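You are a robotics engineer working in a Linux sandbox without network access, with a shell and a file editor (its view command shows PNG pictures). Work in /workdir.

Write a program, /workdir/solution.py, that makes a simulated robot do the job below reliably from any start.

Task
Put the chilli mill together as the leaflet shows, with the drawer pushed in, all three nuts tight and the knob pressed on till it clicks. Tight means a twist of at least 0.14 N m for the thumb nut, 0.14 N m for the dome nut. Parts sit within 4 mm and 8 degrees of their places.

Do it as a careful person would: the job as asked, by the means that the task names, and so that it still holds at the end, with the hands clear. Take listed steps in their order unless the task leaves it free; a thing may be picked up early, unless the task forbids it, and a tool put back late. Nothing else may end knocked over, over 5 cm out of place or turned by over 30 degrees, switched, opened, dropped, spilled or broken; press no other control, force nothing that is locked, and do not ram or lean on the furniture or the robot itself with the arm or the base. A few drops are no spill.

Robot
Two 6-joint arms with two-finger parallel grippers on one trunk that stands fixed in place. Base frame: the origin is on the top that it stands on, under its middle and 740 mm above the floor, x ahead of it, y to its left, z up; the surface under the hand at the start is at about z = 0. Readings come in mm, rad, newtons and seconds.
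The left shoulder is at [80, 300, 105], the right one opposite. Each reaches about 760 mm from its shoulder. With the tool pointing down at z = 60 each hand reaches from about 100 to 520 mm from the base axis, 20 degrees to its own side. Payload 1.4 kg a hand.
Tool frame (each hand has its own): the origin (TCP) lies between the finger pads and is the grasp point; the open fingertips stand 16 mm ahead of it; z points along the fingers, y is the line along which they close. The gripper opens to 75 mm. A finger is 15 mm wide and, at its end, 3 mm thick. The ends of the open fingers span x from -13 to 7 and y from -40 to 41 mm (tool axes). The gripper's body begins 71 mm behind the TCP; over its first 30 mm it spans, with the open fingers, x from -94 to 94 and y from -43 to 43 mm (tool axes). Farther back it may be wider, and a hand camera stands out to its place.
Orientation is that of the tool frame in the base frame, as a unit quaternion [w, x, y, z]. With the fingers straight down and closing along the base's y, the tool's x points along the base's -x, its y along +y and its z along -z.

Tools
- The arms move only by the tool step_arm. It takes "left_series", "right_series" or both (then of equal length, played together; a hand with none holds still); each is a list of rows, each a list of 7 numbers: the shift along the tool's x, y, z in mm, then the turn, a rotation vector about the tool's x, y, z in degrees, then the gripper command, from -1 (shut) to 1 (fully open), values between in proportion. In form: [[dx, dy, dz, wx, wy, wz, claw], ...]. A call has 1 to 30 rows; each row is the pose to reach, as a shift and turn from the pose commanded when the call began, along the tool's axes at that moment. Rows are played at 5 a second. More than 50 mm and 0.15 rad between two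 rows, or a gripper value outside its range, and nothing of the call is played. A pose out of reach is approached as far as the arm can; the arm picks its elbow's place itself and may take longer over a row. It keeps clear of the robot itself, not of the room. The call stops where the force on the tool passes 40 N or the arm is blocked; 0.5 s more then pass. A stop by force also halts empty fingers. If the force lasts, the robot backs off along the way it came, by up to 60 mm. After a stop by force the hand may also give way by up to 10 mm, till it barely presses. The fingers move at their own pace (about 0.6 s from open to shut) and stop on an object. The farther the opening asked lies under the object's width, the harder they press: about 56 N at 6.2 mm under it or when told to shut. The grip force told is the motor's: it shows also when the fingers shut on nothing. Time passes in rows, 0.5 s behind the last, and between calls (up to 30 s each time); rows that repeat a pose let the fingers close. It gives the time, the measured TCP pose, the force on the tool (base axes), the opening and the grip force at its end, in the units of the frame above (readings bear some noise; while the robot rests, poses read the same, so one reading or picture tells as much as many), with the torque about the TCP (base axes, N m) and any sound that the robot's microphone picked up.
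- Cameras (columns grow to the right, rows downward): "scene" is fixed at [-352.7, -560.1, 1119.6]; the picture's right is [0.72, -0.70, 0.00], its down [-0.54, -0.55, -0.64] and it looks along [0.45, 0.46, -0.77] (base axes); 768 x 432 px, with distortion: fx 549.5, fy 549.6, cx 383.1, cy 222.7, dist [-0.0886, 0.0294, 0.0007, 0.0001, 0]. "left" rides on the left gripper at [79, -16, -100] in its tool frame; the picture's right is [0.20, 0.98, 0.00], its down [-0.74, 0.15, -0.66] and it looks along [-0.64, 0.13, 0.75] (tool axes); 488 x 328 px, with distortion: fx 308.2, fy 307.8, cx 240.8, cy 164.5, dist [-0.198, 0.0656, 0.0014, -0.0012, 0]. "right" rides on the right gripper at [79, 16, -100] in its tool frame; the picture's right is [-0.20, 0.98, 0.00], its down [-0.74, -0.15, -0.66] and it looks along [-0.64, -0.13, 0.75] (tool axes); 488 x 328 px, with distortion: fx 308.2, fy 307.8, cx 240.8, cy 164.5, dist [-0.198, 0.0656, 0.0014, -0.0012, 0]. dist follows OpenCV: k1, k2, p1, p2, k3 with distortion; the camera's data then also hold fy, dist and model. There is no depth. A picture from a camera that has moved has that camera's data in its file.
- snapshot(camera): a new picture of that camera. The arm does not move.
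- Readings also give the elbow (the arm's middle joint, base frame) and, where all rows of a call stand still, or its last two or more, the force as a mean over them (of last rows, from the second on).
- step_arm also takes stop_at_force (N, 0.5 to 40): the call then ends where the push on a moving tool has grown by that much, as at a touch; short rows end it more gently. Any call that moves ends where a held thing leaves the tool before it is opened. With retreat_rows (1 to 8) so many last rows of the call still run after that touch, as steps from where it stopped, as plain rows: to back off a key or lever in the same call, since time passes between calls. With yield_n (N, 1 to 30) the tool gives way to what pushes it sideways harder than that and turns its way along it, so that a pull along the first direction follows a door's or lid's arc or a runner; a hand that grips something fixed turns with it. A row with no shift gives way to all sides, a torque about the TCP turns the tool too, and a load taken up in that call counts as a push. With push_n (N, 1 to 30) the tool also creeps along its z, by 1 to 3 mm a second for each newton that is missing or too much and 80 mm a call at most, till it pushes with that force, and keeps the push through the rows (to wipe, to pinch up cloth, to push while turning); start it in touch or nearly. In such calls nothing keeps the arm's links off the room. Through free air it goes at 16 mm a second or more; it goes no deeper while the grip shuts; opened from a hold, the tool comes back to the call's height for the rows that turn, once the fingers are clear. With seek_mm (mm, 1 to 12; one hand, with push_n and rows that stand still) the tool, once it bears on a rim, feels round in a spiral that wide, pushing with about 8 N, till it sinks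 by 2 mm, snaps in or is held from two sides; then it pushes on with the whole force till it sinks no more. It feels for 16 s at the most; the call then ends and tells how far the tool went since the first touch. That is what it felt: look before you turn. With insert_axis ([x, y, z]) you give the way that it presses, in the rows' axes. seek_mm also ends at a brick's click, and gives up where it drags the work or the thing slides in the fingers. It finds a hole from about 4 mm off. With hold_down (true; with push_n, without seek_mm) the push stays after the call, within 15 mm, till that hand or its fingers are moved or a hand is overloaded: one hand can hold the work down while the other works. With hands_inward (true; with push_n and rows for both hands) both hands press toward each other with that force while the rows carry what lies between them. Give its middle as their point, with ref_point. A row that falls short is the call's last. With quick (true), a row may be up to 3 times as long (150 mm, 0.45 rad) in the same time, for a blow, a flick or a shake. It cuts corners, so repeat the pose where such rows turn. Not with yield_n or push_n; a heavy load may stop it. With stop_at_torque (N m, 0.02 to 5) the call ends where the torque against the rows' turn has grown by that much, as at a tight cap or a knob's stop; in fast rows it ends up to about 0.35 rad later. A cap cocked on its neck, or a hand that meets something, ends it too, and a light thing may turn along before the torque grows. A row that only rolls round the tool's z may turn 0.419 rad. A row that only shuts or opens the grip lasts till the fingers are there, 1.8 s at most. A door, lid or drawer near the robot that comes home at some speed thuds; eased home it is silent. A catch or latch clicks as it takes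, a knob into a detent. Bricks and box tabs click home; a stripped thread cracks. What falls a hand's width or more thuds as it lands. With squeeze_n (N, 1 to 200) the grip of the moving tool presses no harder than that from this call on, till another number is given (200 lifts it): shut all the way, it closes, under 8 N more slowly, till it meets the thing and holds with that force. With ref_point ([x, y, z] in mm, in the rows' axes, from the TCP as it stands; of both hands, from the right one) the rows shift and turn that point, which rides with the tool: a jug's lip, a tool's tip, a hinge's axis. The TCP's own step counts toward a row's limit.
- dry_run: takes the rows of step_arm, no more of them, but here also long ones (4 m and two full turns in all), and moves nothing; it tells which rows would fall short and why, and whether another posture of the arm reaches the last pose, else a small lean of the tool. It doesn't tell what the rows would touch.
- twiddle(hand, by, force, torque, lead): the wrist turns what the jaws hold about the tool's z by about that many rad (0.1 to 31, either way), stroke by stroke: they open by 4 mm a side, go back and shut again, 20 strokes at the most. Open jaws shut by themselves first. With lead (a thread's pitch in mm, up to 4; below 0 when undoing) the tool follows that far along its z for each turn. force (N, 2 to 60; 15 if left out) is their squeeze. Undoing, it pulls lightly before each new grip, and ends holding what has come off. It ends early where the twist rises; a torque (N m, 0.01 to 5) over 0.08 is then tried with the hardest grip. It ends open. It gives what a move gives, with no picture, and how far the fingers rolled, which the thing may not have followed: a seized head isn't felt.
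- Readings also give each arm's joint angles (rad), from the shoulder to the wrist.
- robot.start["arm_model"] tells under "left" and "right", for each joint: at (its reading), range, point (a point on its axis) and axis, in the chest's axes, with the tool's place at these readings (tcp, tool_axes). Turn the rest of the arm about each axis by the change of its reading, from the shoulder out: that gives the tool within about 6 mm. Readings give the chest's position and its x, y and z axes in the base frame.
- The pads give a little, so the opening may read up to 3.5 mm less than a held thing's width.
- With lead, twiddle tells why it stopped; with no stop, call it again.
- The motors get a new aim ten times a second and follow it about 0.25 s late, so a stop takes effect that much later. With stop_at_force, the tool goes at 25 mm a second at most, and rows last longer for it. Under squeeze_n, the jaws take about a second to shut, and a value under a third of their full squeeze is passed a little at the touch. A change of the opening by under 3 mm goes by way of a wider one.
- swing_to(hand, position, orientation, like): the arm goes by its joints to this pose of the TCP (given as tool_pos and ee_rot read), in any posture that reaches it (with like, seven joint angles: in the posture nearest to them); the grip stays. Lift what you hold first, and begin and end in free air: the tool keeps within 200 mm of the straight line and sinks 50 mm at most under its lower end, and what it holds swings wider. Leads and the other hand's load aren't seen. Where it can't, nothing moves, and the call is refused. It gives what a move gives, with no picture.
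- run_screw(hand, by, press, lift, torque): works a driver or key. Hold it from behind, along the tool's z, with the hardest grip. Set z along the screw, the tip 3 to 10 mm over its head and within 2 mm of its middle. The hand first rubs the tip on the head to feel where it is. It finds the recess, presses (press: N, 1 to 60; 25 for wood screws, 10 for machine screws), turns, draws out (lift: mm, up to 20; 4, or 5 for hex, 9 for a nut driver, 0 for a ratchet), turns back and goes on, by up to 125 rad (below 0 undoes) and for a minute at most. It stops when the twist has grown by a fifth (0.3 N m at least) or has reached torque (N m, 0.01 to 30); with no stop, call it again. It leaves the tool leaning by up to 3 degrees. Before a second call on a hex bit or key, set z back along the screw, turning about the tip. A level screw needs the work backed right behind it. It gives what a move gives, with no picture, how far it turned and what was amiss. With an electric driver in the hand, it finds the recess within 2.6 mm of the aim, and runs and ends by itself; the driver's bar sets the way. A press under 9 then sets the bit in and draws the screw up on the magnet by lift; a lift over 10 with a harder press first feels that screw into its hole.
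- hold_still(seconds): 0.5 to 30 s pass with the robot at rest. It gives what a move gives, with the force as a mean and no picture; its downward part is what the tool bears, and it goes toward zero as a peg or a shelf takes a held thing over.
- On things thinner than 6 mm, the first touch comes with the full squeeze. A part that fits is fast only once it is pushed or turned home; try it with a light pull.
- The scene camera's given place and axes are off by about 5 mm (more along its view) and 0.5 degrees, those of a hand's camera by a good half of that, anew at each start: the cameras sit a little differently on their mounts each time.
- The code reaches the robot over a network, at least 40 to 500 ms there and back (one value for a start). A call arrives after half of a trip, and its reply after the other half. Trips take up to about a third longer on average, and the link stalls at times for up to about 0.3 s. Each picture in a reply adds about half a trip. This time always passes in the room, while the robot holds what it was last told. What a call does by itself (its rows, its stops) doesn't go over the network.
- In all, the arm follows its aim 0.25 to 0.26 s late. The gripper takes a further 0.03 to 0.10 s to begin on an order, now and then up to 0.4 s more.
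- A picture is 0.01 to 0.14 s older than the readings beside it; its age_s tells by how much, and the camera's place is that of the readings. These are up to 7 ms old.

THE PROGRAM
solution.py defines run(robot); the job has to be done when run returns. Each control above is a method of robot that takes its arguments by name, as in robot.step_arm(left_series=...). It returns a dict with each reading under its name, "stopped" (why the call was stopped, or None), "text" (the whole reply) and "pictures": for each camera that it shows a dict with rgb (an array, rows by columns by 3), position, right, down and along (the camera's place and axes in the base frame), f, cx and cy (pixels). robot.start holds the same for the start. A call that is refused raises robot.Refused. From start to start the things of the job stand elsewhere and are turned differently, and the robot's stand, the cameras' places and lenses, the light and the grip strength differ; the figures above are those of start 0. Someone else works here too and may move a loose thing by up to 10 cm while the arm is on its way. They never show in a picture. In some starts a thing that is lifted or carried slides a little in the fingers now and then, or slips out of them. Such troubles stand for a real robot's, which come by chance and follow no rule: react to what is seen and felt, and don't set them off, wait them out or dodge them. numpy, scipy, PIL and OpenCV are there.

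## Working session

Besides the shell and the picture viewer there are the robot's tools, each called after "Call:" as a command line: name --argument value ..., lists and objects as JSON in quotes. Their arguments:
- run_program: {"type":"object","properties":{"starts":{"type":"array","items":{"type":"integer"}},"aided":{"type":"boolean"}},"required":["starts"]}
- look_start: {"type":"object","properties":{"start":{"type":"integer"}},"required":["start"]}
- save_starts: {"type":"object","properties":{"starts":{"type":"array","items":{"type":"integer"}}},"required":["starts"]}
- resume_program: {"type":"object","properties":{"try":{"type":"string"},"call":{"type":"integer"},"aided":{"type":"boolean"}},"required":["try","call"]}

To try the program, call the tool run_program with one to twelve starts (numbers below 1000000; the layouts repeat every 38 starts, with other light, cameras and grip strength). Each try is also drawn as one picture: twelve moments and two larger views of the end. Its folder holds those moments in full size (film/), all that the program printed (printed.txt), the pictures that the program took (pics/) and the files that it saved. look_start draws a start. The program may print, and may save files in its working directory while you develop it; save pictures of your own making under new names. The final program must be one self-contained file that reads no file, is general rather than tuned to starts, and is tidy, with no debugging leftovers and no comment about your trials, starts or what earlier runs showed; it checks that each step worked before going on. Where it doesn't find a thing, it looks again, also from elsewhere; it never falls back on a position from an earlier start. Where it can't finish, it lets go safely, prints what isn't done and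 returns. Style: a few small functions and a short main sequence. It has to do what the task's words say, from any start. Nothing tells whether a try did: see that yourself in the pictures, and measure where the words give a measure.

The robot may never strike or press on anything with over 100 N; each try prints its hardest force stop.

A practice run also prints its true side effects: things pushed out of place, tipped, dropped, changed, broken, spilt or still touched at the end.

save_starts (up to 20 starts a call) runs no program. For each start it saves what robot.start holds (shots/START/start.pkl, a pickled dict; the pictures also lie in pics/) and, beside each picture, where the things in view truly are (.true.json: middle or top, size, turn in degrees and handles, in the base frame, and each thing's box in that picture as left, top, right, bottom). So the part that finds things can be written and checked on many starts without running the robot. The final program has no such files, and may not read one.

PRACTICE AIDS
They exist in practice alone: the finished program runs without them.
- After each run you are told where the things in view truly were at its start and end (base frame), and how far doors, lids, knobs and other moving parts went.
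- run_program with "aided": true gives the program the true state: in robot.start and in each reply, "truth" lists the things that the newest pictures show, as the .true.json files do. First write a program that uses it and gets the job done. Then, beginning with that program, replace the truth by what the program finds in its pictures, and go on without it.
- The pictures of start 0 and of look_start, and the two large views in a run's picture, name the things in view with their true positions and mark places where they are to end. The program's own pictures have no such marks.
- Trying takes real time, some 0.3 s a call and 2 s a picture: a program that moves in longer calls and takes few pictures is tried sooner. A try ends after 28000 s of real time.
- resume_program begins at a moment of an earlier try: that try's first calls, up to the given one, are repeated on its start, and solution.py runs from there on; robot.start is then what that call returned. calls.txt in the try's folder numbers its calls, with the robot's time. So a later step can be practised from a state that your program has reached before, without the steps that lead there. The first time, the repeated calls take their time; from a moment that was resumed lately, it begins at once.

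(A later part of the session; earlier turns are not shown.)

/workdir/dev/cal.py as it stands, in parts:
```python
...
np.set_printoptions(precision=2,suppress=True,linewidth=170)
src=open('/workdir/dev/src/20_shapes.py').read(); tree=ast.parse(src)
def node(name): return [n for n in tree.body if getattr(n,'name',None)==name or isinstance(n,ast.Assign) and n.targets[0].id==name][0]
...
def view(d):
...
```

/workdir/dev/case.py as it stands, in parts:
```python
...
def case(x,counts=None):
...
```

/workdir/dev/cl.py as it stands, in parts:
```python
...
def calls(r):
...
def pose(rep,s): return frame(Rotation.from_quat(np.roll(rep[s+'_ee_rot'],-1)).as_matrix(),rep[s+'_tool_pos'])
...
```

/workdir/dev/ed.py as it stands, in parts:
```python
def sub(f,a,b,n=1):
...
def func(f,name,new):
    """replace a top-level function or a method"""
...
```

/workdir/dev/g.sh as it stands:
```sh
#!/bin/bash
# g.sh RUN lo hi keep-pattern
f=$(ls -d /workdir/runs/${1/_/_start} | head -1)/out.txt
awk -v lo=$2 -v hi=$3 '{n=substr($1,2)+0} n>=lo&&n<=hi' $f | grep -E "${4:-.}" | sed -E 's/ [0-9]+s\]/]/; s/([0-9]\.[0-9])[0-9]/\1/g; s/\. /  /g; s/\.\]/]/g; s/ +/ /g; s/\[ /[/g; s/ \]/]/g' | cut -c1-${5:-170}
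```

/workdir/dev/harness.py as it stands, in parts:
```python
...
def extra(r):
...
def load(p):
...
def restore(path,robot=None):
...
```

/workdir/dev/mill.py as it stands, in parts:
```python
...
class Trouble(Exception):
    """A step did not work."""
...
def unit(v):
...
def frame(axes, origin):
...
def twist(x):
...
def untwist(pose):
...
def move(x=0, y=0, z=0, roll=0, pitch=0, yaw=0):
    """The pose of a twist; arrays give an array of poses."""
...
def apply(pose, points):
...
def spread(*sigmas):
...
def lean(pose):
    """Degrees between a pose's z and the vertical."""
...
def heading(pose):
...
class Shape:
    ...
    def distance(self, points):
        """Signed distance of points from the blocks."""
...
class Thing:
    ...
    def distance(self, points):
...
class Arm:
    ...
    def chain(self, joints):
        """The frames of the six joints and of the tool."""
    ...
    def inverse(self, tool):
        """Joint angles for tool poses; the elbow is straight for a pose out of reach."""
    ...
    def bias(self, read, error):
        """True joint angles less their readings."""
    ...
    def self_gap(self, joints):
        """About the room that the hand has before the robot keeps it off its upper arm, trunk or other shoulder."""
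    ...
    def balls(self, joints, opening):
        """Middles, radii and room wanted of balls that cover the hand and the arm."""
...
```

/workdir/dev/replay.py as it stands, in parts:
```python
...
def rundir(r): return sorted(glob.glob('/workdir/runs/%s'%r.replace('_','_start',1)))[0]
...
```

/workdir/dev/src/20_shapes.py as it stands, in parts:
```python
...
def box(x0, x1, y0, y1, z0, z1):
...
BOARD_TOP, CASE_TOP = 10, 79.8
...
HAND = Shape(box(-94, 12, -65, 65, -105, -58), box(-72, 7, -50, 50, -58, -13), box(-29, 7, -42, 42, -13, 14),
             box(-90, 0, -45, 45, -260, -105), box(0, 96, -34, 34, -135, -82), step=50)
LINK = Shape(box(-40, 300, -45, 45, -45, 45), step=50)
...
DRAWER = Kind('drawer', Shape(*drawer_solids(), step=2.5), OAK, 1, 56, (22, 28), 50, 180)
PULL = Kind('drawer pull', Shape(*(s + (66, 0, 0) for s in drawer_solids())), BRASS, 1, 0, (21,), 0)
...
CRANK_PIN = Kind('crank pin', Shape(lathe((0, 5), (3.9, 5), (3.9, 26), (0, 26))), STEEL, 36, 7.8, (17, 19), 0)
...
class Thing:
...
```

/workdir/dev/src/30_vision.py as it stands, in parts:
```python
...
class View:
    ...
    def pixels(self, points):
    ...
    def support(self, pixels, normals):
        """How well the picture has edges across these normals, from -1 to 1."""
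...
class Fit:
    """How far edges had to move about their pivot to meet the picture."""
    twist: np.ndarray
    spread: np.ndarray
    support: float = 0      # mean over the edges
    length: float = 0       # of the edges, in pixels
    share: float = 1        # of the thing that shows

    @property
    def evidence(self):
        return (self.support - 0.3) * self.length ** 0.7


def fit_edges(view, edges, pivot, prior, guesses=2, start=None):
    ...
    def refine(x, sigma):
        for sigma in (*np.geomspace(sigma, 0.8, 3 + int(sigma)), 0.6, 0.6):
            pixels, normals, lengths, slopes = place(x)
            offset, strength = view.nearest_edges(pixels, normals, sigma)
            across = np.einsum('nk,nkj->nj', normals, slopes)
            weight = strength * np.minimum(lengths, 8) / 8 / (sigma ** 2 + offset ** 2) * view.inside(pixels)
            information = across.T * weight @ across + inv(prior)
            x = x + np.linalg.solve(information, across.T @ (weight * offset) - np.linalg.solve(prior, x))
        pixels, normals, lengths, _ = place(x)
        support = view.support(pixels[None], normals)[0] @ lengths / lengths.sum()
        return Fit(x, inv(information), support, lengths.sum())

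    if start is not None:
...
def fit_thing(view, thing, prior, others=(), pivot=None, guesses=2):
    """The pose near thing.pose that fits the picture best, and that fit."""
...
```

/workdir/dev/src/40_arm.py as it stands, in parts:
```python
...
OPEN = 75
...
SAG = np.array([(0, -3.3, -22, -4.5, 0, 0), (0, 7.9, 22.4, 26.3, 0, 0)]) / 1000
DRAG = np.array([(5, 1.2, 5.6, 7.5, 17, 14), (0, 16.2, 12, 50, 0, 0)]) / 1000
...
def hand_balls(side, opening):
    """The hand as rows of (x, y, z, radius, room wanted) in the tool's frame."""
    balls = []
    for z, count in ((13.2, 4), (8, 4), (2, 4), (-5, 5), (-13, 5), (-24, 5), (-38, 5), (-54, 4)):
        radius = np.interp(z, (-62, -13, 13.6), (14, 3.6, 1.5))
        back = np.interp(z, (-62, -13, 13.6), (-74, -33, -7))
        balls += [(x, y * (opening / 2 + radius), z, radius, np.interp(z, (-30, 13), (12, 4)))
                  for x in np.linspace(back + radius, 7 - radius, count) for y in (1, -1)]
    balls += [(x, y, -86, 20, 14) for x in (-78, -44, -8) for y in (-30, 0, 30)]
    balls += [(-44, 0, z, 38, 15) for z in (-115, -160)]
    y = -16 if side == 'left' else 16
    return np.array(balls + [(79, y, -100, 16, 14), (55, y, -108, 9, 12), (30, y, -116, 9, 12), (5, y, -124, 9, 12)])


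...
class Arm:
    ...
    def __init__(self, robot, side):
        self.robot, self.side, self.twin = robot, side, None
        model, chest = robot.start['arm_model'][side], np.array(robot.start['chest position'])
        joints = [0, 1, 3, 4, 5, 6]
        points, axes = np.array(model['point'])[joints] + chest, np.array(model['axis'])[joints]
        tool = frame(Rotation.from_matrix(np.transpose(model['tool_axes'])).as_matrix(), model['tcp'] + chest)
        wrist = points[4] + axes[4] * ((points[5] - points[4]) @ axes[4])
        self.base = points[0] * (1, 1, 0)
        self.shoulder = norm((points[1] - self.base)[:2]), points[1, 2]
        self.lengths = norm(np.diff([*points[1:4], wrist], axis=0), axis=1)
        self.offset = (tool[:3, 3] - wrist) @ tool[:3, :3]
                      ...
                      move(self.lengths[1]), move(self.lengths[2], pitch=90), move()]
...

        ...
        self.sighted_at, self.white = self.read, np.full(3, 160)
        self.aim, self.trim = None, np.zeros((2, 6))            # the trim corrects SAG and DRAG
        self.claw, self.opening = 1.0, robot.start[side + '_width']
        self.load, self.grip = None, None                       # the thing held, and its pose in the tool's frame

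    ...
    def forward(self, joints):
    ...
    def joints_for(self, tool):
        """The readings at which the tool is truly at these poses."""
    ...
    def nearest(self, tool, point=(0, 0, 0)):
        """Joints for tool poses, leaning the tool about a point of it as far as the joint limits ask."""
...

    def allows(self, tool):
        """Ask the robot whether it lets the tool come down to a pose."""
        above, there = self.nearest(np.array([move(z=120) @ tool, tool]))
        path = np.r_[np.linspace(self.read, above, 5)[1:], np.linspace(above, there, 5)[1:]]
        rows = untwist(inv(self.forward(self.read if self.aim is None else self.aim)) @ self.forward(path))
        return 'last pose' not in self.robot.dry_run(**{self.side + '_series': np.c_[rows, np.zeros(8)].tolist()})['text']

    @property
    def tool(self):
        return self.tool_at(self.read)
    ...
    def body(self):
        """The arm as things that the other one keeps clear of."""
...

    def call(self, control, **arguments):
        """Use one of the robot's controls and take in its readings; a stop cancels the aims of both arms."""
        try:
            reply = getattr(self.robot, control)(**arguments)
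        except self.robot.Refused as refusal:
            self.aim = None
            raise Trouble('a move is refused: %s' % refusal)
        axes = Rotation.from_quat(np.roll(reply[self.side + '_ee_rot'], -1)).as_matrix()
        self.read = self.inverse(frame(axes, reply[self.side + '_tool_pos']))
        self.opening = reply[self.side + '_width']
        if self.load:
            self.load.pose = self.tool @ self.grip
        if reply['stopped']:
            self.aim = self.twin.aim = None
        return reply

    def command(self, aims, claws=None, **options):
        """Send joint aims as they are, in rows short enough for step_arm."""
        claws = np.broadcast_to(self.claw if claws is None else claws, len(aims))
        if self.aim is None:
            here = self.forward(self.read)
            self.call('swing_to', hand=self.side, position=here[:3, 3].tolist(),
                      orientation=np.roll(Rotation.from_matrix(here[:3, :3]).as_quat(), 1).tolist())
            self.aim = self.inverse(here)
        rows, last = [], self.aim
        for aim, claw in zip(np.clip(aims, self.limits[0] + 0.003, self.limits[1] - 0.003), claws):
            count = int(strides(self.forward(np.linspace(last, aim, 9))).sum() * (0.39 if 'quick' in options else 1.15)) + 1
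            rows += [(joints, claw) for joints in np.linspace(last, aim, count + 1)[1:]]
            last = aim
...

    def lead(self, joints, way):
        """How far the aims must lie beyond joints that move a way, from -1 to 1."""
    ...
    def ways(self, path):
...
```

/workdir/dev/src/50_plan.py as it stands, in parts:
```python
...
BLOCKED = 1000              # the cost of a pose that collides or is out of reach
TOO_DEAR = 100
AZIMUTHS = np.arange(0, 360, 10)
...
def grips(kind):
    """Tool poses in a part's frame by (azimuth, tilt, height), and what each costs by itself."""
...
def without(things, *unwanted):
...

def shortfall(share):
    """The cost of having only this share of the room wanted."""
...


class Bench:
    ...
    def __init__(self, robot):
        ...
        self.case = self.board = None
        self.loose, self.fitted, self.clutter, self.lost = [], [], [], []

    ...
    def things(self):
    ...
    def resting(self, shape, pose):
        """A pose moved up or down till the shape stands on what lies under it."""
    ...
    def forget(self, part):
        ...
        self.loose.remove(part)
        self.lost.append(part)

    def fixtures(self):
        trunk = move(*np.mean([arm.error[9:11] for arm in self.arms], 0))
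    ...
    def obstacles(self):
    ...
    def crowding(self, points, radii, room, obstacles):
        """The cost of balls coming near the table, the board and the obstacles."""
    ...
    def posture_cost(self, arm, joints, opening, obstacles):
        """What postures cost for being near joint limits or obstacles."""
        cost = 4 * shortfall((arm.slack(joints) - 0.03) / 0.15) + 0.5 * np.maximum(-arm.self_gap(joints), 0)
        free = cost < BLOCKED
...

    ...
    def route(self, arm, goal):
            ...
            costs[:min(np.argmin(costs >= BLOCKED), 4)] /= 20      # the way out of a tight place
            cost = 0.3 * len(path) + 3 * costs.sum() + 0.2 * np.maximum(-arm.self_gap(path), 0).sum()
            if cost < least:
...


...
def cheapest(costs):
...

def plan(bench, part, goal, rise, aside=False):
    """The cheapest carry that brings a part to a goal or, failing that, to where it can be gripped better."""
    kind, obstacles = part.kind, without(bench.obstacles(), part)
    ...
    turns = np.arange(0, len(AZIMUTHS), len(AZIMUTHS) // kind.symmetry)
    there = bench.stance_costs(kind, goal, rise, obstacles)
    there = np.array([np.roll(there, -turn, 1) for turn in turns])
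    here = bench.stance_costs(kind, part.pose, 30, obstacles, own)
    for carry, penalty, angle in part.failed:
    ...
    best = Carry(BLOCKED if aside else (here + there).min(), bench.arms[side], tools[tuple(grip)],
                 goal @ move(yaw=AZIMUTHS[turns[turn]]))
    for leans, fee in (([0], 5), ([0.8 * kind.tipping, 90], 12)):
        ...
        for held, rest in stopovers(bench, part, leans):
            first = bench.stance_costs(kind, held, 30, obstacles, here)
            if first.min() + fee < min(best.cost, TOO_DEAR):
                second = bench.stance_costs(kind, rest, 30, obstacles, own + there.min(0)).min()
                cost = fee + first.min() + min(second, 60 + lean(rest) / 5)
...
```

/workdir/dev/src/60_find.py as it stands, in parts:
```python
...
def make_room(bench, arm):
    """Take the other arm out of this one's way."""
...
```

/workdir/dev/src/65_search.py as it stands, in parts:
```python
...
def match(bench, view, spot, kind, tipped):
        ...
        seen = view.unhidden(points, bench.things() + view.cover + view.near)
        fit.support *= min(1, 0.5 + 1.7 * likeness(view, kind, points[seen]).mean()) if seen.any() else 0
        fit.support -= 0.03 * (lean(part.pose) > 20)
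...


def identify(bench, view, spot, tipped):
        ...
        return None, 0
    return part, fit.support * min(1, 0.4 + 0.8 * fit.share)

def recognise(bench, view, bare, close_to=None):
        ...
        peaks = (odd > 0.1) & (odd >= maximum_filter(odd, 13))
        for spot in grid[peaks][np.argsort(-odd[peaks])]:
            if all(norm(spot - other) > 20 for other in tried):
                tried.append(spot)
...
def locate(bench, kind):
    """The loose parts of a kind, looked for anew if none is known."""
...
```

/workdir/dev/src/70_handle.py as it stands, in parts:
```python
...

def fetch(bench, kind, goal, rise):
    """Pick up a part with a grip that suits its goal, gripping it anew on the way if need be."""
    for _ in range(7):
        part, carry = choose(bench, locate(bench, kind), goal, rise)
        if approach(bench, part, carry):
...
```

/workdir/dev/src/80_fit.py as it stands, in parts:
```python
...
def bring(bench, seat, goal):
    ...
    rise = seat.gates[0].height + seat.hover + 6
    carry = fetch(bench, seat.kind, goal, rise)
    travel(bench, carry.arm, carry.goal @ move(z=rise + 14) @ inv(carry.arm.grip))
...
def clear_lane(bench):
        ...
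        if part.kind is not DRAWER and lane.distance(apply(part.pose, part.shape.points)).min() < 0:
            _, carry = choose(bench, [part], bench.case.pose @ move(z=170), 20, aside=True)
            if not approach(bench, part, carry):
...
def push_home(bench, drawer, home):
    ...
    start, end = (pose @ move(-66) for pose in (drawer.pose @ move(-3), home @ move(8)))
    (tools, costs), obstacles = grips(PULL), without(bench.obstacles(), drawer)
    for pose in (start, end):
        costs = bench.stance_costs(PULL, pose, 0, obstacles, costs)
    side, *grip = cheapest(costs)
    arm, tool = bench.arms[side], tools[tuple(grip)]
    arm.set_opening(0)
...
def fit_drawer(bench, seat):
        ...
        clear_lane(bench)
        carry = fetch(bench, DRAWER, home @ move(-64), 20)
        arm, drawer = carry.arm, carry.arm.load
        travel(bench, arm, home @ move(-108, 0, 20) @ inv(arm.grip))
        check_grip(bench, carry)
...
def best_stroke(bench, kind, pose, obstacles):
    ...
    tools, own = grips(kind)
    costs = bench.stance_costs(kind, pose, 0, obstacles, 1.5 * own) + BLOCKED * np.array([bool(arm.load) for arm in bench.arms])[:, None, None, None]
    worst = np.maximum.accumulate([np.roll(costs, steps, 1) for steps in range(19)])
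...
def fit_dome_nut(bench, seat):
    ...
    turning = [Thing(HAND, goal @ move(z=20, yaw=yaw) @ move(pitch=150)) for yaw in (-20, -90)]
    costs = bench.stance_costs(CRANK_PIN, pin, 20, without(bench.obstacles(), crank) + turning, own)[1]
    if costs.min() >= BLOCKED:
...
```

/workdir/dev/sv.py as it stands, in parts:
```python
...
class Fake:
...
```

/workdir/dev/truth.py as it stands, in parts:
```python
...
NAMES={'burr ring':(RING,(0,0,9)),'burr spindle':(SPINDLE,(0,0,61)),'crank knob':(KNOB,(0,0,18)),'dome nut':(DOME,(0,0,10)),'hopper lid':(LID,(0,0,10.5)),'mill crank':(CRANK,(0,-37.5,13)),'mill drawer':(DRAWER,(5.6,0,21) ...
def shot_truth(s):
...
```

View /tmp/a.png

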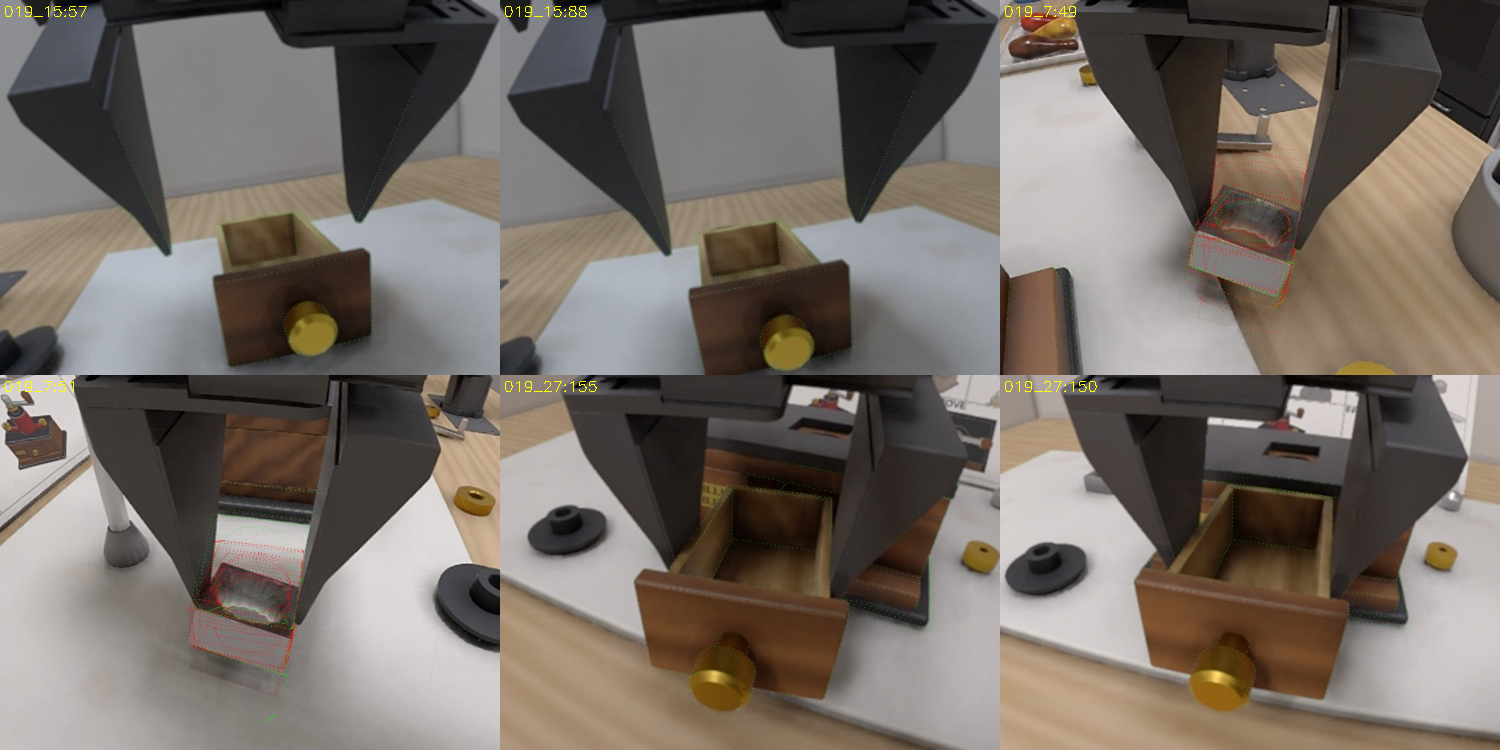

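```bash
cd /workdir/dev; cat > /tmp/q.py <<'EOF'
import sys; sys.path.insert(0,'/workdir/dev')
from cl import *
import harness as H
np.set_printoptions(precision=1,suppress=True)
def at(r,n,side):
    d=rundir(r); L=calls(d); b=H.restore(d+'/ck_0.pkl',Fake(L[0][2])); a=b.arms[side]; a.read=a.inverse(pose(L[n][2],a.side)); return b,a,L
b,a,L=at('019_15',58,1)
print('offset',a.offset,'lengths',a.lengths,'case',b.case.pose[:3,3])
for f in a.chain(a.read+a.bias(a.read,a.error)): print(f[:3,3]+a.error[9:12], b.case.distance(f[:3,3]+a.error[9:12]).round())
p,r,room=a.balls(a.read,75); d=b.case.distance(p)-r; i=np.argsort(d)[:4]; print(i,len(d),p[i],d[i]); print(a.tool, apply(inv(a.tool),apply(b.case.pose,np.array([[0,66,98.],[0,81,80],[-55,81,80]]))))
b,a,L=at('019_27',153,0); print('gap',a.self_gap(a.read))
import re,glob
for d in sorted(glob.glob('/workdir/runs/01[89]_start*')):
    L=calls(d)
    for i,e in enumerate(L):
        if e[0]=='step_arm' and 'out of reach' in e[2]['text'] and 'body' not in e[2]['text']: print(d[-10:],i,len(e[1].get('left_series') or e[1]['right_series']),H.extra(e[2])[55:])
EOF
python /tmp/q.py; ls /workdir/runs/019_start15/film
```

```text
offset [ 43.9  -0.  166.3] lengths [264.  252.3  74. ] case [313.3   3.2   9.9]
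[  68.2 -301.4    3.1] 272.0
[  77.5 -283.6  108.1] 269.0
[174.9 -98.1 268.6] 198.0
[292.1 124.9 283.7] 184.0
[312.4 163.7 224.1] 147.0
[312.4 163.7 224.1] 147.0
[318.2 233.8  67.1] 148.0
[83 84 85 86] 95 [[297.6 110.1  95. ]
 [297.5 123.8 116.3]
 [297.5 138.2 138.2]
 [297.5 152.7 160.1]] [10.5 38.7 63.7 87.4]
[[ -0.   -1.    0.  318.2]
 [ -0.8   0.    0.6 233.8]
 [ -0.6  -0.   -0.8  67.1]
 [  0.    0.    0.    1. ]] [[ 102.6   -1.6 -135.1]
 [ 102.2   -0.7 -111.7]
 [ 102.7   54.3 -113.6]]
gap -1.731502123624125
19_start27 170 12 n: row 3 (row 3: joint 1 at its end (1 is at the shoulder); short by 35.0 mm and 0.122 rad)
19_start27 171 4 n: row 1 (row 1: joint 1 at its end (1 is at the shoulder); short by 32.0 mm and 0.07 rad)
19_start27 172 28 n: row 1 (row 1: joint 1 at its end (1 is at the shoulder); short by 20.0 mm and 0.017 rad)
19_start27 174 30 n: row 1 (row 1: joint 1 at its end (1 is at the shoulder); short by 18.0 mm and 0.105 rad)
19_start27 177 28 n: row 1 (row 1: joint 1 at its end (1 is at the shoulder); short by 26.0 mm and 0.122 rad)
19_start27 179 23 n: row 8 (row 8: joint 4 at its end (1 is at the shoulder); short by 21.0 mm and 0.0 rad)
19_start35 110 7 an: row 5 (row 5: the arm would meet the other arm; short by 10.0 mm and 0.017 rad)
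00_0s.png
01_17s.png
02_52s.png
03_75s.png
04_99s.png
05_119s.png
06_140s.png
07_170s.png
08_203s.png
09_249s.png
10_293s.png
11_329s.png
```

```bash
cd /workdir/dev; cat /tmp/p.py; cat ed.py; ls /workdir/shots | tr '\n' ' '; cat replay.py | head -30
```

```text
import sys; sys.path.insert(0,'/workdir/dev')
from replay import *
import pickle,time
ST=[(DRAWER,(-94,0,21.5),20),(SPINDLE,(0,0,66),26),(RING,(0,0,72.3),129),(HOPPER,(0,0,79.8),122),(NUT,(0,66,84.3),27),(NUT,(0,-66,84.3),27),(LID,(0,0,132.4),68),(SPACER,(0,0,153.3),48),(CRANK,(0,0,164.3),37),(DOME,(0,0,176),25),(KNOB,(0,-78.1,169.7),34)]
for s in map(int,sys.argv[1:]):
    b=Bench(Fake(pickle.load(open(f'/workdir/shots/{s}/start.pkl','rb')))); from_truth(b,shot_truth(s)); out=[]; t=time.time()
    for kind,seat,rise in ST:
        ps=[p for p in b.loose if p.kind is kind]; G=b.case.pose@move(*seat)
        if not ps: out.append('-'); b.fitted.append(Thing(kind.shape,G,kind)); continue
        p=ps[0]; txt=kind.name[:3]
        try:
            for k in range(3):
                c=plan(b,p,G,rise); txt+=' %s%.0f/%d'%(c.arm.side[0],c.cost,180-lean(c.tool))
                if c.final and c.cost<BLOCKED: break
                txt+='>%d'%lean(c.goal); p.pose=c.goal if lean(c.goal)>kind.tipping else resting(p.shape,move(*c.goal[:3,3],yaw=heading(c.goal)))
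                if c.cost>=BLOCKED: raise Trouble
        except Trouble: txt+=' XXX'
        if not(c.final and c.cost<3): out.append(txt)
        b.loose.remove(p); p.pose=G if kind is not DRAWER else G@move(64); b.fitted.append(p)
    print(s,'%.0fs'%(time.time()-t),' | '.join(out),flush=True)
def sub(f,a,b,n=1):
    p='/workdir/dev/src/'+f; s=open(p).read(); assert a in s,(f,a); open(p,'w').write(s.replace(a,b))
def func(f,name,new):
    """replace a top-level function or a method"""
    import re
    p='/workdir/dev/src/'+f; s=open(p).read(); m=re.search(r'^( *)def %s\('%name,s,re.M); ind=m.group(1)
    e=re.compile(r'^( {0,%d}\S)'%len(ind),re.M).search(s,s.index('\n',m.start())+1); end=e.start() if e else len(s)
    old=s[m.start():end]; tail=old[len(old.rstrip('\n')):]
    open(p,'w').write(s[:m.start()]+(new.strip('\n')+tail if new else '')+s[end:])
0 1 10 11 12 13 14 15 16 17 18 19 2 20 21 22 23 24 25 26 27 28 29 3 30 31 32 33 34 35 36 37 4 5 6 7 8 9 import sys,glob,os; sys.path.insert(0,'/workdir/dev')
import harness as H, mill
from mill import *
from truth import *
class Fake:
    def __init__(s,start): s.start=start
def rundir(r): return sorted(glob.glob('/workdir/runs/%s'%r.replace('_','_start',1)))[0]
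def replay(r,upto=10**9):
    """yields (n, bench, arm, view, truth) for each hand snapshot; bench holds the truth of the start"""
    L=H.load(rundir(r)); start=L[0][2]; b=Bench(Fake(start)); s=int(r.split('_')[1])
    from_truth(b,(start.get('truth') or [])+(shot_truth(s) if s<38 and not start.get('truth') else []))
    for n,(name,k,rep,_) in enumerate(L):
        if n>upto: break
        for a in b.arms:
            if a.side+'_ee_rot' in rep:
                a.read=a.inverse(frame(Rotation.from_quat(np.roll(rep[a.side+'_ee_rot'],-1)).as_matrix(),rep[a.side+'_tool_pos'])); a.opening=rep[a.side+'_width']
        if name=='snapshot' and k['camera']!='scene':
            a=b.arms[k['camera']=='right']; v=View(rep['pictures'][a.side]); a.read=a.inverse(v.pose@inv(a.stated_mount)); a.anchor(v)
            yield n,b,a,v,rep.get('truth',[])
def sheet(ims,c=2,path='/tmp/a.png'):
    while len(ims)%c: ims.append(ims[0]*0)
    cv2.imwrite(path,np.vstack([np.hstack(ims[i:i+c]) for i in range(0,len(ims),c)]))
```

```bash
cd /workdir/dev; ./g.sh 019_1 0 63 'identify|close_look|recognise' 120 | tail -32; ./g.sh 019_31 0 21 'identify|recognise' 120 | tail -18; ./g.sh 019_35 0 129 'identify|close_look' 120 | tail -40 | cut -c1-80 | paste - - 
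```

```text
[40] identify [110 379 9] True -> crank [104 344 8] lean 148 0.4
[40] identify [178 -393 9] True -> crank [177 -368 14] lean 143 0.4
[40] identify [198 -441 9] True -> crank [178 -455 10] lean 112 0.4
[40] identify [254 -402 9] True -> crank [258 -387 10] lean 116 0.4
[40] identify [390 -354 19] True -> crank [368 -330 17] lean 171 0.4
[40] identify [346 -294 19] True -> crank [371 -329 23] lean 2 0.5
[40] identify [471 -183 9] True -> crank [437 -195 18] lean 123 0.4
[40] identify [471 -167 9] True -> crank [461 -129 12] lean 124 0.4
[40] identify [472 33 9] True -> crank [452 36 18] lean 154 0.5
[40] identify [472 129 9] True -> crank [471 136 5] lean 166 0.4
[40] identify [238 -470 9] True -> crank [282 -468 11] lean 88 0.4
[40] close_look [472 77 9]
[42] identify [472 -43 9] False -> crank [485 -41 11] lean 2 0.4
[42] identify [472 41 9] True -> crank [451 48 15] lean 132 0.4
[42] recognise 2 left; missing ['thumb nut']
[42] close_look [472 77 9]
[46] recognise 0 left; missing ['thumb nut']
[46] close_look [346 -294 19]
[50] recognise 2 left; missing ['thumb nut']
[50] close_look [346 -294 19]
[52] recognise 6 left; missing ['thumb nut']
[52] close_look [471 -147 9]
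[54] recognise 3 left; missing ['thumb nut']
[54] close_look [471 -147 9]
[56] recognise 3 left; missing ['thumb nut']
[56] close_look [471 -87 9]
[58] recognise 3 left; missing ['thumb nut']
[58] close_look [472 129 9]
[60] recognise 0 left; missing ['thumb nut']
[60] close_look [254 -402 9]
[62] identify [310 -382 9] True -> thumb nut [310 -379 10] lean 56 0.5
[62] recognise 5 left; missing []
[10] identify [435 -49 19] False -> hopper [444 -123 39] lean 1 0.6
[10] identify [147 -33 9] False -> crank [131 -7 14] lean 3 0.6
[10] identify [475 127 19] False -> spindle [404 161 72] lean 0 0.6
[10] identify [299 -197 19] False -> thumb nut [297 -196 17] lean 1 0.6
[10] recognise 5 left; missing ['drawer', 'burr ring', 'thumb nut', 'lid', 'spacer ring', 'dome nut', 'knob']
[13] identify [207 -185 19] False -> knob [210 -186 29] lean 1 0.6
[13] recognise 8 left; missing ['drawer', 'burr ring', 'thumb nut', 'lid', 'spacer ring', 'dome nut']
[16] identify [523 219 9] False -> drawer [439 232 31] lean 1 0.6
[16] identify [231 375 19] False -> lid [232 381 22] lean 1 0.7
[16] recognise 1 left; missing ['burr ring', 'thumb nut', 'spacer ring', 'dome nut']
[19] identify [171 -333 9] False -> thumb nut [169 -335 7] lean 2 0.7
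[19] identify [223 -405 9] False -> dome nut [229 -413 10] lean 3 0.4
[19] recognise 3 left; missing ['burr ring', 'spacer ring', 'dome nut']
[21] identify [303 171 19] False -> burr ring [287 165 20] lean 1 0.5
[21] identify [175 227 9] False -> spacer ring [177 231 16] lean 8 0.6
[21] identify [255 -181 19] False -> dome nut [257 -170 20] lean 2 0.5
[21] recognise 0 left; missing []
[20] identify [167 127 9] False -> thumb nut [162 127 8] lean 1 0.7	[30] identify [167 195 9] False -> lid [181 196 16] lean 8 0.4
[30] identify [207 187 19] False -> lid [181 196 16] lean 8 0.4	[36] identify [175 199 9] True -> lid [182 196 16] lean 9 0.4
[36] identify [87 -9 9] True -> knob [84 -19 13] lean 80 0.5	[36] identify [79 -29 9] True -> knob [84 -20 13] lean 84 0.4
[36] identify [203 175 19] True -> lid [192 194 20] lean 171 0.4	[36] identify [83 -17 9] True -> knob [83 -22 13] lean 80 0.5
[36] identify [207 187 19] True -> lid [181 196 16] lean 8 0.4	[36] identify [167 195 9] True -> lid [181 196 16] lean 8 0.4
[36] close_look [87 -9 9]	[40] close_look [87 -9 9]
[45] close_look [167 195 9]	[47] close_look [167 195 9]
[52] close_look [283 -313 9]	[55] close_look [283 -313 9]
[57] close_look [523 103 9]	[59] close_look [523 -21 9]
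[61] close_look [523 183 9]	[64] close_look [339 -293 9]
[67] close_look [111 235 9]	[76] identify [167 199 9] False -> lid [181 196 19] lean 5 0.4
[76] identify [207 187 19] False -> lid [181 196 18] lean 4 0.4	[84] identify [175 203 9] False -> lid [181 188 24] lean 17 0.4
[86] identify [199 171 19] False -> lid [179 196 19] lean 21 0.6	[93] identify [83 -9 9] False -> knob [93 -24 17] lean 3 0.4
[97] identify [87 -17 9] True -> knob [84 -21 15] lean 80 0.6	[97] identify [71 207 9] True -> knob [93 226 19] lean 128 0.5
[97] identify [83 -9 9] True -> knob [97 -28 20] lean 27 0.4	[97] close_look [87 -17 9]
[101] close_look [87 -17 9]	[106] close_look [71 207 9]
[111] close_look [71 207 9]	[111] close_look [295 -293 9]
[113] close_look [295 -293 9]	[115] close_look [523 99 9]
[118] close_look [331 -333 9]	[121] close_look [259 -321 9]
[123] close_look [523 199 9]	[126] close_look [411 -261 9]
```

```bash
cd /workdir/dev; python z.py 019_1:42 019_1:62 019_31:21 019_31:19 019_35:40 019_35:101; python - <<'EOF'
from truth import *
for s in (1,31,35):
    print(s,sorted({(t['name'],tuple(t['centre']),t['tilt']) for t in shot_truth(s) if t['name'] in NAMES and t['name'].split()[-1] in ('nut','crank','knob','lid')}))
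EOF
```

```text
1 [('crank knob', (398.0, -78.0, 28.0), 0), ('dome nut', (415.0, -129.0, 20.0), 0), ('hopper lid', (302.0, 239.0, 21.0), 0), ('mill crank', (364.0, -329.0, 23.0), 0), ('thumb nut', (302.0, -379.0, 11.0), 57), ('thumb nut', (392.0, 59.0, 18.0), 0)]
31 [('crank knob', (197.0, -189.0, 28.0), 0), ('dome nut', (346.0, -416.0, 12.0), 122), ('hopper lid', (222.0, 376.0, 21.0), 0), ('mill crank', (121.0, -11.0, 13.0), 0), ('thumb nut', (160.0, -339.0, 8.0), 0), ('thumb nut', (287.0, -199.0, 18.0), 0)]
35 [('crank knob', (75.0, -38.0, 13.0), 79), ('dome nut', (334.0, -207.0, 20.0), 0), ('hopper lid', (170.0, 179.0, 19.0), 23), ('mill crank', (136.0, -126.0, 13.0), 0), ('thumb nut', (152.0, 109.0, 8.0), 0), ('thumb nut', (162.0, -224.0, 8.0), 0)]
```

View /tmp/a.png

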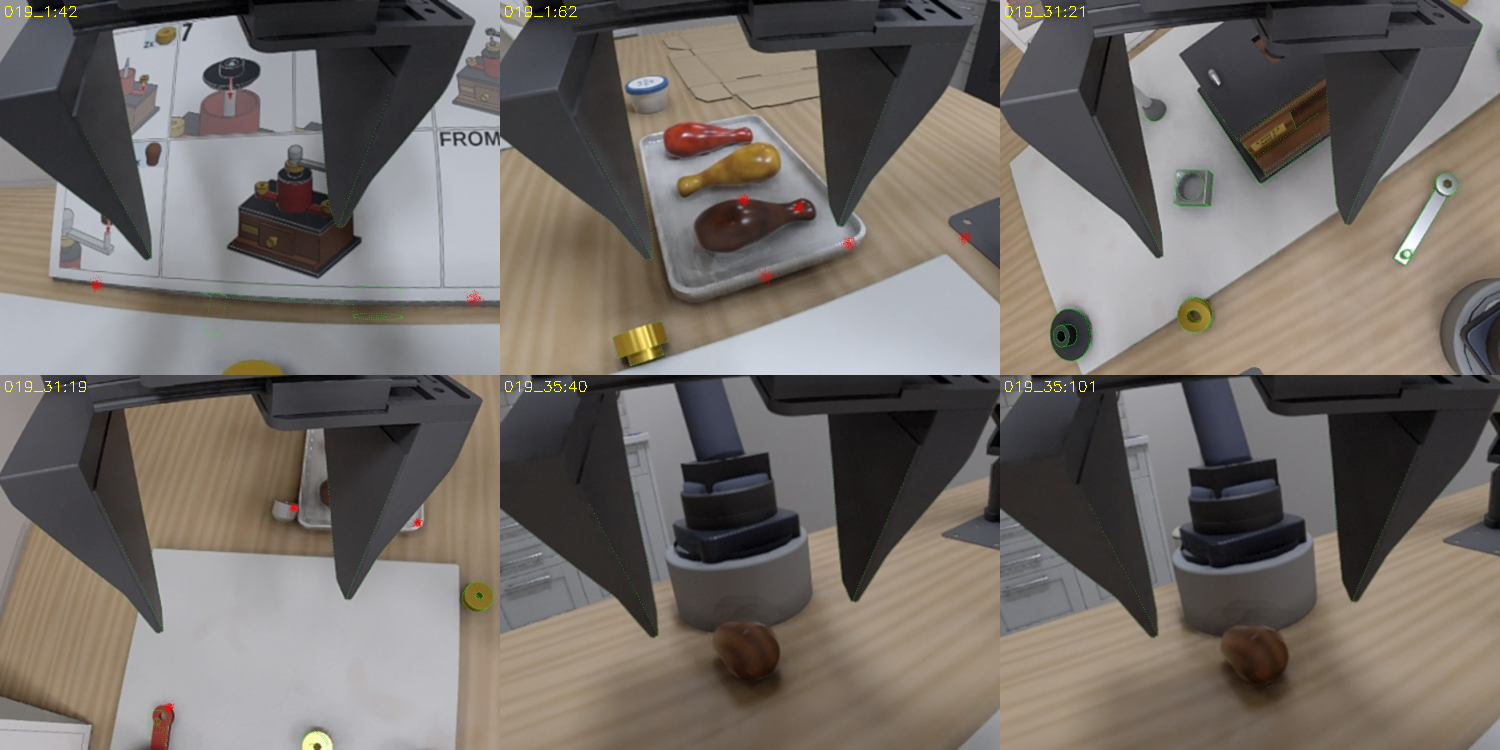

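```bash
cd /workdir/dev; cp -r src src_019; cat > /tmp/e.py <<'EOF'
import sys; sys.path.insert(0,'/workdir/dev')
from ed import *
# arm
sub('40_arm.py',"[(79, y, -100, 16, 14), (55, y, -108, 9, 12)","[(85, y, -107, 26, 12), (55, y, -108, 9, 12)")
sub('20_shapes.py',"box(0, 96, -34, 34, -135, -82)","box(0, 108, -40, 40, -135, -82)")
sub('40_arm.py',"""        self.aim, self.trim = None, np.zeros((2, 6))            # the trim corrects SAG and DRAG
""","""        self.aim, self.adrift = self.read, True                 # adrift: the commanded pose is not known exactly
        self.trim = np.zeros((2, 6))                            # corrects SAG and DRAG
""")
func('40_arm.py','allows','''
    def allows(self, tool):
        """Ask the robot whether it lets the tool come down to a pose."""
        above, there = self.nearest(np.array([move(z=120) @ tool, tool]))
        path = np.r_[np.linspace(self.read, above, 5)[1:], np.linspace(above, there, 5)[1:]]
        rows = untwist(inv(self.forward(self.aim)) @ self.forward(path + self.lead(path, self.ways(path))))
        text = self.robot.dry_run(**{self.side + '_series': np.c_[rows, np.zeros(8)].tolist()})['text']
        return 'last pose' not in text or 'another posture' in text
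''')
func('40_arm.py','call','''
    def call(self, control, **arguments):
        """Use one of the robot's controls and take in its readings; a stop cancels the aims of both arms."""
        try:
            reply = getattr(self.robot, control)(**arguments)
        except self.robot.Refused as refusal:
            self.adrift = True
            raise Trouble('a move is refused: %s' % refusal)
        axes = Rotation.from_quat(np.roll(reply[self.side + '_ee_rot'], -1)).as_matrix()
        self.read = self.inverse(frame(axes, reply[self.side + '_tool_pos']))
        self.opening = reply[self.side + '_width']
        if self.load:
            self.load.pose = self.tool @ self.grip
        if reply['stopped']:
            self.adrift = self.twin.adrift = True
        if 'out of reach' in reply['text']:
            self.adrift = True
            raise Trouble('a place is out of reach for the %s arm' % self.side)
        return reply

    def reset_aim(self):
        """Command the pose that the arm has."""
        self.aim, here = self.read, self.forward(self.read)
        with suppress(Trouble):
            self.call('swing_to', hand=self.side, position=here[:3, 3].tolist(),
                      orientation=np.roll(Rotation.from_matrix(here[:3, :3]).as_quat(), 1).tolist())
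            self.adrift = False
''')
sub('40_arm.py',"""        if self.aim is None:
            here = self.forward(self.read)
            self.call('swing_to', hand=self.side, position=here[:3, 3].tolist(),
                      orientation=np.roll(Rotation.from_matrix(here[:3, :3]).as_quat(), 1).tolist())
            self.aim = self.inverse(here)
""","""        if self.adrift:
            self.reset_aim()
""")
# plan
sub('50_plan.py',"0.5 * np.maximum(-arm.self_gap(joints), 0)","0.4 * np.maximum(6 - arm.self_gap(joints), 0)")
sub('50_plan.py',"0.2 * np.maximum(-arm.self_gap(path), 0).sum()","np.maximum(6 - arm.self_gap(path), 0).sum()")
sub('50_plan.py',"self.loose, self.fitted, self.clutter, self.lost = [], [], [], []","self.loose, self.fitted, self.clutter, self.lost, self.mistakes = [], [], [], [], []")
sub('50_plan.py',"""        self.lost.append(part)
""","""        self.lost.append(part)
        self.mistakes.append(part)
""")
func('50_plan.py','stance_costs','''
    def stance_costs(self, kind, way, obstacles, so_far=0):
        """By (arm, azimuth, tilt, height), so_far plus the cost of gripping a part at way[0] and holding it along the way."""
        tools, own = grips(kind)
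        costs = np.where(own < BLOCKED, np.zeros((2, 1, 1, 1)) + so_far, BLOCKED)
        wide = min(kind.width + 12, OPEN)
        stances = [(way[0], 0, wide), (move(z=12) @ way[0], 38, wide)] + [(pose, 0, kind.width) for pose in way[1:]]
        for arm, cost in zip(self.arms, costs):
            for pose, back, opening in stances:
                free = cost < TOO_DEAR
                if free.any():
                    joints = arm.joints_for(pose @ tools[free] @ move(z=-back))
                    cost[free] += self.posture_cost(arm, joints, opening, obstacles + (arm.twin.body() if arm.twin.load else [])) / 2
            free = cost < TOO_DEAR
            middle, eyes = apply(way[0], kind.shape.middle), (way[0] @ tools[free] @ arm.mount)[:, None, :3, 3]
            sight = middle + np.linspace(0.2, 0.8, 7)[:, None] * (eyes - middle)
            cost[free] += np.minimum(self.crowding(sight, 4, 10, obstacles), 4)
        return np.where(costs < TOO_DEAR, costs, BLOCKED)
''')
sub('50_plan.py','''def shortfall(share):''','''def lifted(pose, rise=30):
    """The way straight up from a pose."""
    return move(z=np.linspace(0, rise, 3)) @ pose


def shortfall(share):''')
sub('50_plan.py',"def plan(bench, part, goal, rise, aside=False):","def plan(bench, part, way, aside=False):")
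sub('50_plan.py','''brings a part to a goal or, failing that''','''brings a part to way[0] or, failing that''')
sub('50_plan.py',"bench.stance_costs(kind, goal, rise, obstacles)","bench.stance_costs(kind, way, obstacles)")
sub('50_plan.py',"bench.stance_costs(kind, part.pose, 30, obstacles, own)","bench.stance_costs(kind, lifted(part.pose), obstacles, own)")
sub('50_plan.py',"goal @ move(yaw=AZIMUTHS","way[0] @ move(yaw=AZIMUTHS")
sub('50_plan.py',"kind, held, 30, obstacles","kind, lifted(held), obstacles")
sub('50_plan.py',"kind, rest, 30, obstacles","kind, lifted(rest), obstacles")
func('70_handle.py','choose','''
def choose(bench, parts, way, aside=False):
    """The part and the carry that cost the least, among those that the robot allows."""
    for _ in range(30):
        part, carry = min(((part, plan(bench, part, way, aside)) for part in parts), key=lambda option: option[1].cost)
        if carry.cost >= BLOCKED:
            break
        make_room(bench, carry.arm)
        ends = way @ inv(way[0]) @ carry.goal if carry.final else [carry.goal]
        if all(carry.arm.allows(pose @ carry.tool) for pose in (part.pose, *ends)):
            return part, carry
        part.failed.append((carry, BLOCKED, 9))
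    raise Trouble('no grip on the %s leads to its place' % parts[0].kind.name)
''')
sub('70_handle.py',"def fetch(bench, kind, goal, rise):","def fetch(bench, kind, way):")
sub('70_handle.py',"locate(bench, kind), goal, rise)","locate(bench, kind), way)")
sub('80_fit.py',"fetch(bench, seat.kind, goal, rise)","fetch(bench, seat.kind, lifted(goal, rise))")
sub('80_fit.py',"choose(bench, [part], bench.case.pose @ move(z=170), 20, aside=True)","choose(bench, [part], lifted(bench.case.pose @ move(z=170)), aside=True)")
sub('80_fit.py',"""    (tools, costs), obstacles = grips(PULL), without(bench.obstacles(), drawer)
    for pose in (start, end):
        costs = bench.stance_costs(PULL, pose, 0, obstacles, costs)
    side, *grip = cheapest(costs)
""","""    tools, own = grips(PULL)
    side, *grip = cheapest(bench.stance_costs(PULL, [end, start, move(z=30) @ start], without(bench.obstacles(), drawer), own))
""")
sub('80_fit.py',"fetch(bench, DRAWER, home @ move(-64), 20)","fetch(bench, DRAWER, home @ move([-64, -103, -103], [0, 18, -18], [0, 5, 5], yaw=[0, -11, 11]))")
sub('80_fit.py',"home @ move(-108, 0, 20)","home @ move(-104, 0, 20)")
sub('80_fit.py',"bench.stance_costs(kind, pose, 0, obstacles, 1.5 * own)","bench.stance_costs(kind, [pose] * 3, obstacles, 1.5 * own)")
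sub('80_fit.py',"bench.stance_costs(CRANK_PIN, pin, 20, without","bench.stance_costs(CRANK_PIN, lifted(pin), without")
# vision
sub('30_vision.py',"""    share: float = 1        # of the thing that shows
""","""    weakest: float = 0      # the support of the edges that run in the worst direction
    share: float = 1        # of the thing that shows
""")
sub('30_vision.py',"""        support = view.support(pixels[None], normals)[0] @ lengths / lengths.sum()
        return Fit(x, inv(information), support, lengths.sum())
""","""        support = view.support(pixels[None], normals)[0] * lengths
        by_direction = np.linalg.solve(normals.T * lengths @ normals + np.eye(2), normals.T * support @ normals)
        return Fit(x, inv(information), support.sum() / lengths.sum(), lengths.sum(), np.linalg.eigvals(by_direction).real.min())
""")
sub('65_search.py',"""        fit.support *= min(1,""","""        fit.support = min(fit.support, fit.weakest + 0.2)
        fit.support *= min(1,""")
sub('65_search.py',"""    return part, fit.support * min(1, 0.4 + 0.8 * fit.share)""","""    mistakes = sum(other.kind is part.kind and norm((other.middle - part.middle)[:2]) < 12 for other in bench.mistakes)
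    return part, fit.support * min(1, 0.4 + 0.8 * fit.share) - 0.04 * mistakes""")
sub('65_search.py',"""        for spot in grid[peaks][np.argsort(-odd[peaks])]:
""","""        for spot in [*grid[peaks][np.argsort(-odd[peaks])], *[close_to] * (close_to is not None)]:
""")
func('60_find.py','track','''
def guesses_for(bench, part):
    """Poses that a resting part may have, with the play of their tilt: as believed, or leaning on the board's edge."""
    pose, foot = part.pose, part.pose[:3, 3] * (1, 1, 0) + (0, 0, 5)
    level = min((0, BOARD_TOP), key=lambda z: abs(z - pose[2, 3]))
    upright = move(*foot[:2], (level + pose[2, 3]) / 2, yaw=heading(pose))
    guesses = [(upright, 0.7) if lean(pose) < 3 and abs(level - pose[2, 3]) < 5 else (pose, 3)]
    if lean(pose) < 40 and pose[2, 3] < 16 and -4 < bench.board.distance(foot + (0, 0, 0)) * 1.0 < 0.6 * part.kind.width:
        outward = unit((bench.board.distance(foot + np.eye(3)) - bench.board.distance(foot - np.eye(3))) * (1, 1, 0))
        for angle in (0, 17, 30):
            tilt = twist([*part.middle, *angle * np.cross((0, 0, 1), outward)])
            guesses.append((bench.resting(part.shape, tilt @ move(yaw=heading(pose)) @ move(*-part.shape.middle)), 3.5))
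    return guesses


def track(bench, view, part, sigma):
    """Correct a resting part's pose from a picture; tell whether it was seen."""
    guesses, others, best = guesses_for(bench, part), without(bench.things(), part), 0.3
    for play, handicap in ((sigma, 0), (3 * sigma, 0.08)):
        for index, (guess, tilt) in enumerate(guesses):
            prior = spread(play, play, max(2, play / 2), tilt, tilt, min(1.5 * play, 12))
            pose, fit = fit_thing(view, Thing(part.shape, guess, part.kind), prior, others, guesses=int(2 + play / 4))
            if fit.support - handicap - 0.02 * bool(index) > best:
                best, part.pose = fit.support - handicap, pose
        if best > 0.45:
            break
    return best > 0.3
''')
sub('60_find.py',"-4 < bench.board.distance(foot + (0, 0, 0)) * 1.0 < 0.6","-3.5 < bench.board.distance(foot) < 0.6")
EOF
python /tmp/e.py; python build.py; cat sweeps.py
```

```text
import sys; sys.path.insert(0,'/workdir/dev')
from replay import *
H.QUIET[0]=True; H.log=lambda *a: None
def sweep_views(r,most=99,setup=None):
    """bench (true parts in b.true) and calibrated views of the sweep at the start of a run"""
    views=[]; true={}; upto=10**9
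    for l in open(rundir(r)+'/out.txt'):
        if 'STEP' in l or 'plan' in l: upto=int(l[1:].split()[0]); break
    for n,b,a,v,t in replay(r,upto):
        if not views:
            b.true=b.loose; b.loose=[]; b.clutter=[]; b.true_case=b.case
            if setup: setup(b)
        a.anchor(v); a.sight_fingers(v); v.near=b.fixtures()+a.twin.body(); v.fit=a.sight(v,[b.case,b.board],[]); balance(b,a,v); v.n=n; v.side=a.side; views.append(v)
        class B: clutter=[]
        q=B(); from_truth(q,t)
        b.true+=[p for p in q.loose if not any(o.kind is p.kind and norm(o.middle-p.middle)<15 for o in b.true)]
        if len(views)>=most: break
    return b,views
RUNS=[os.path.basename(p).replace('start','') for k in ('014','015','016','018') for p in sorted(glob.glob('/workdir/runs/%s_*'%k)) if not p.endswith('015_start0')]
```

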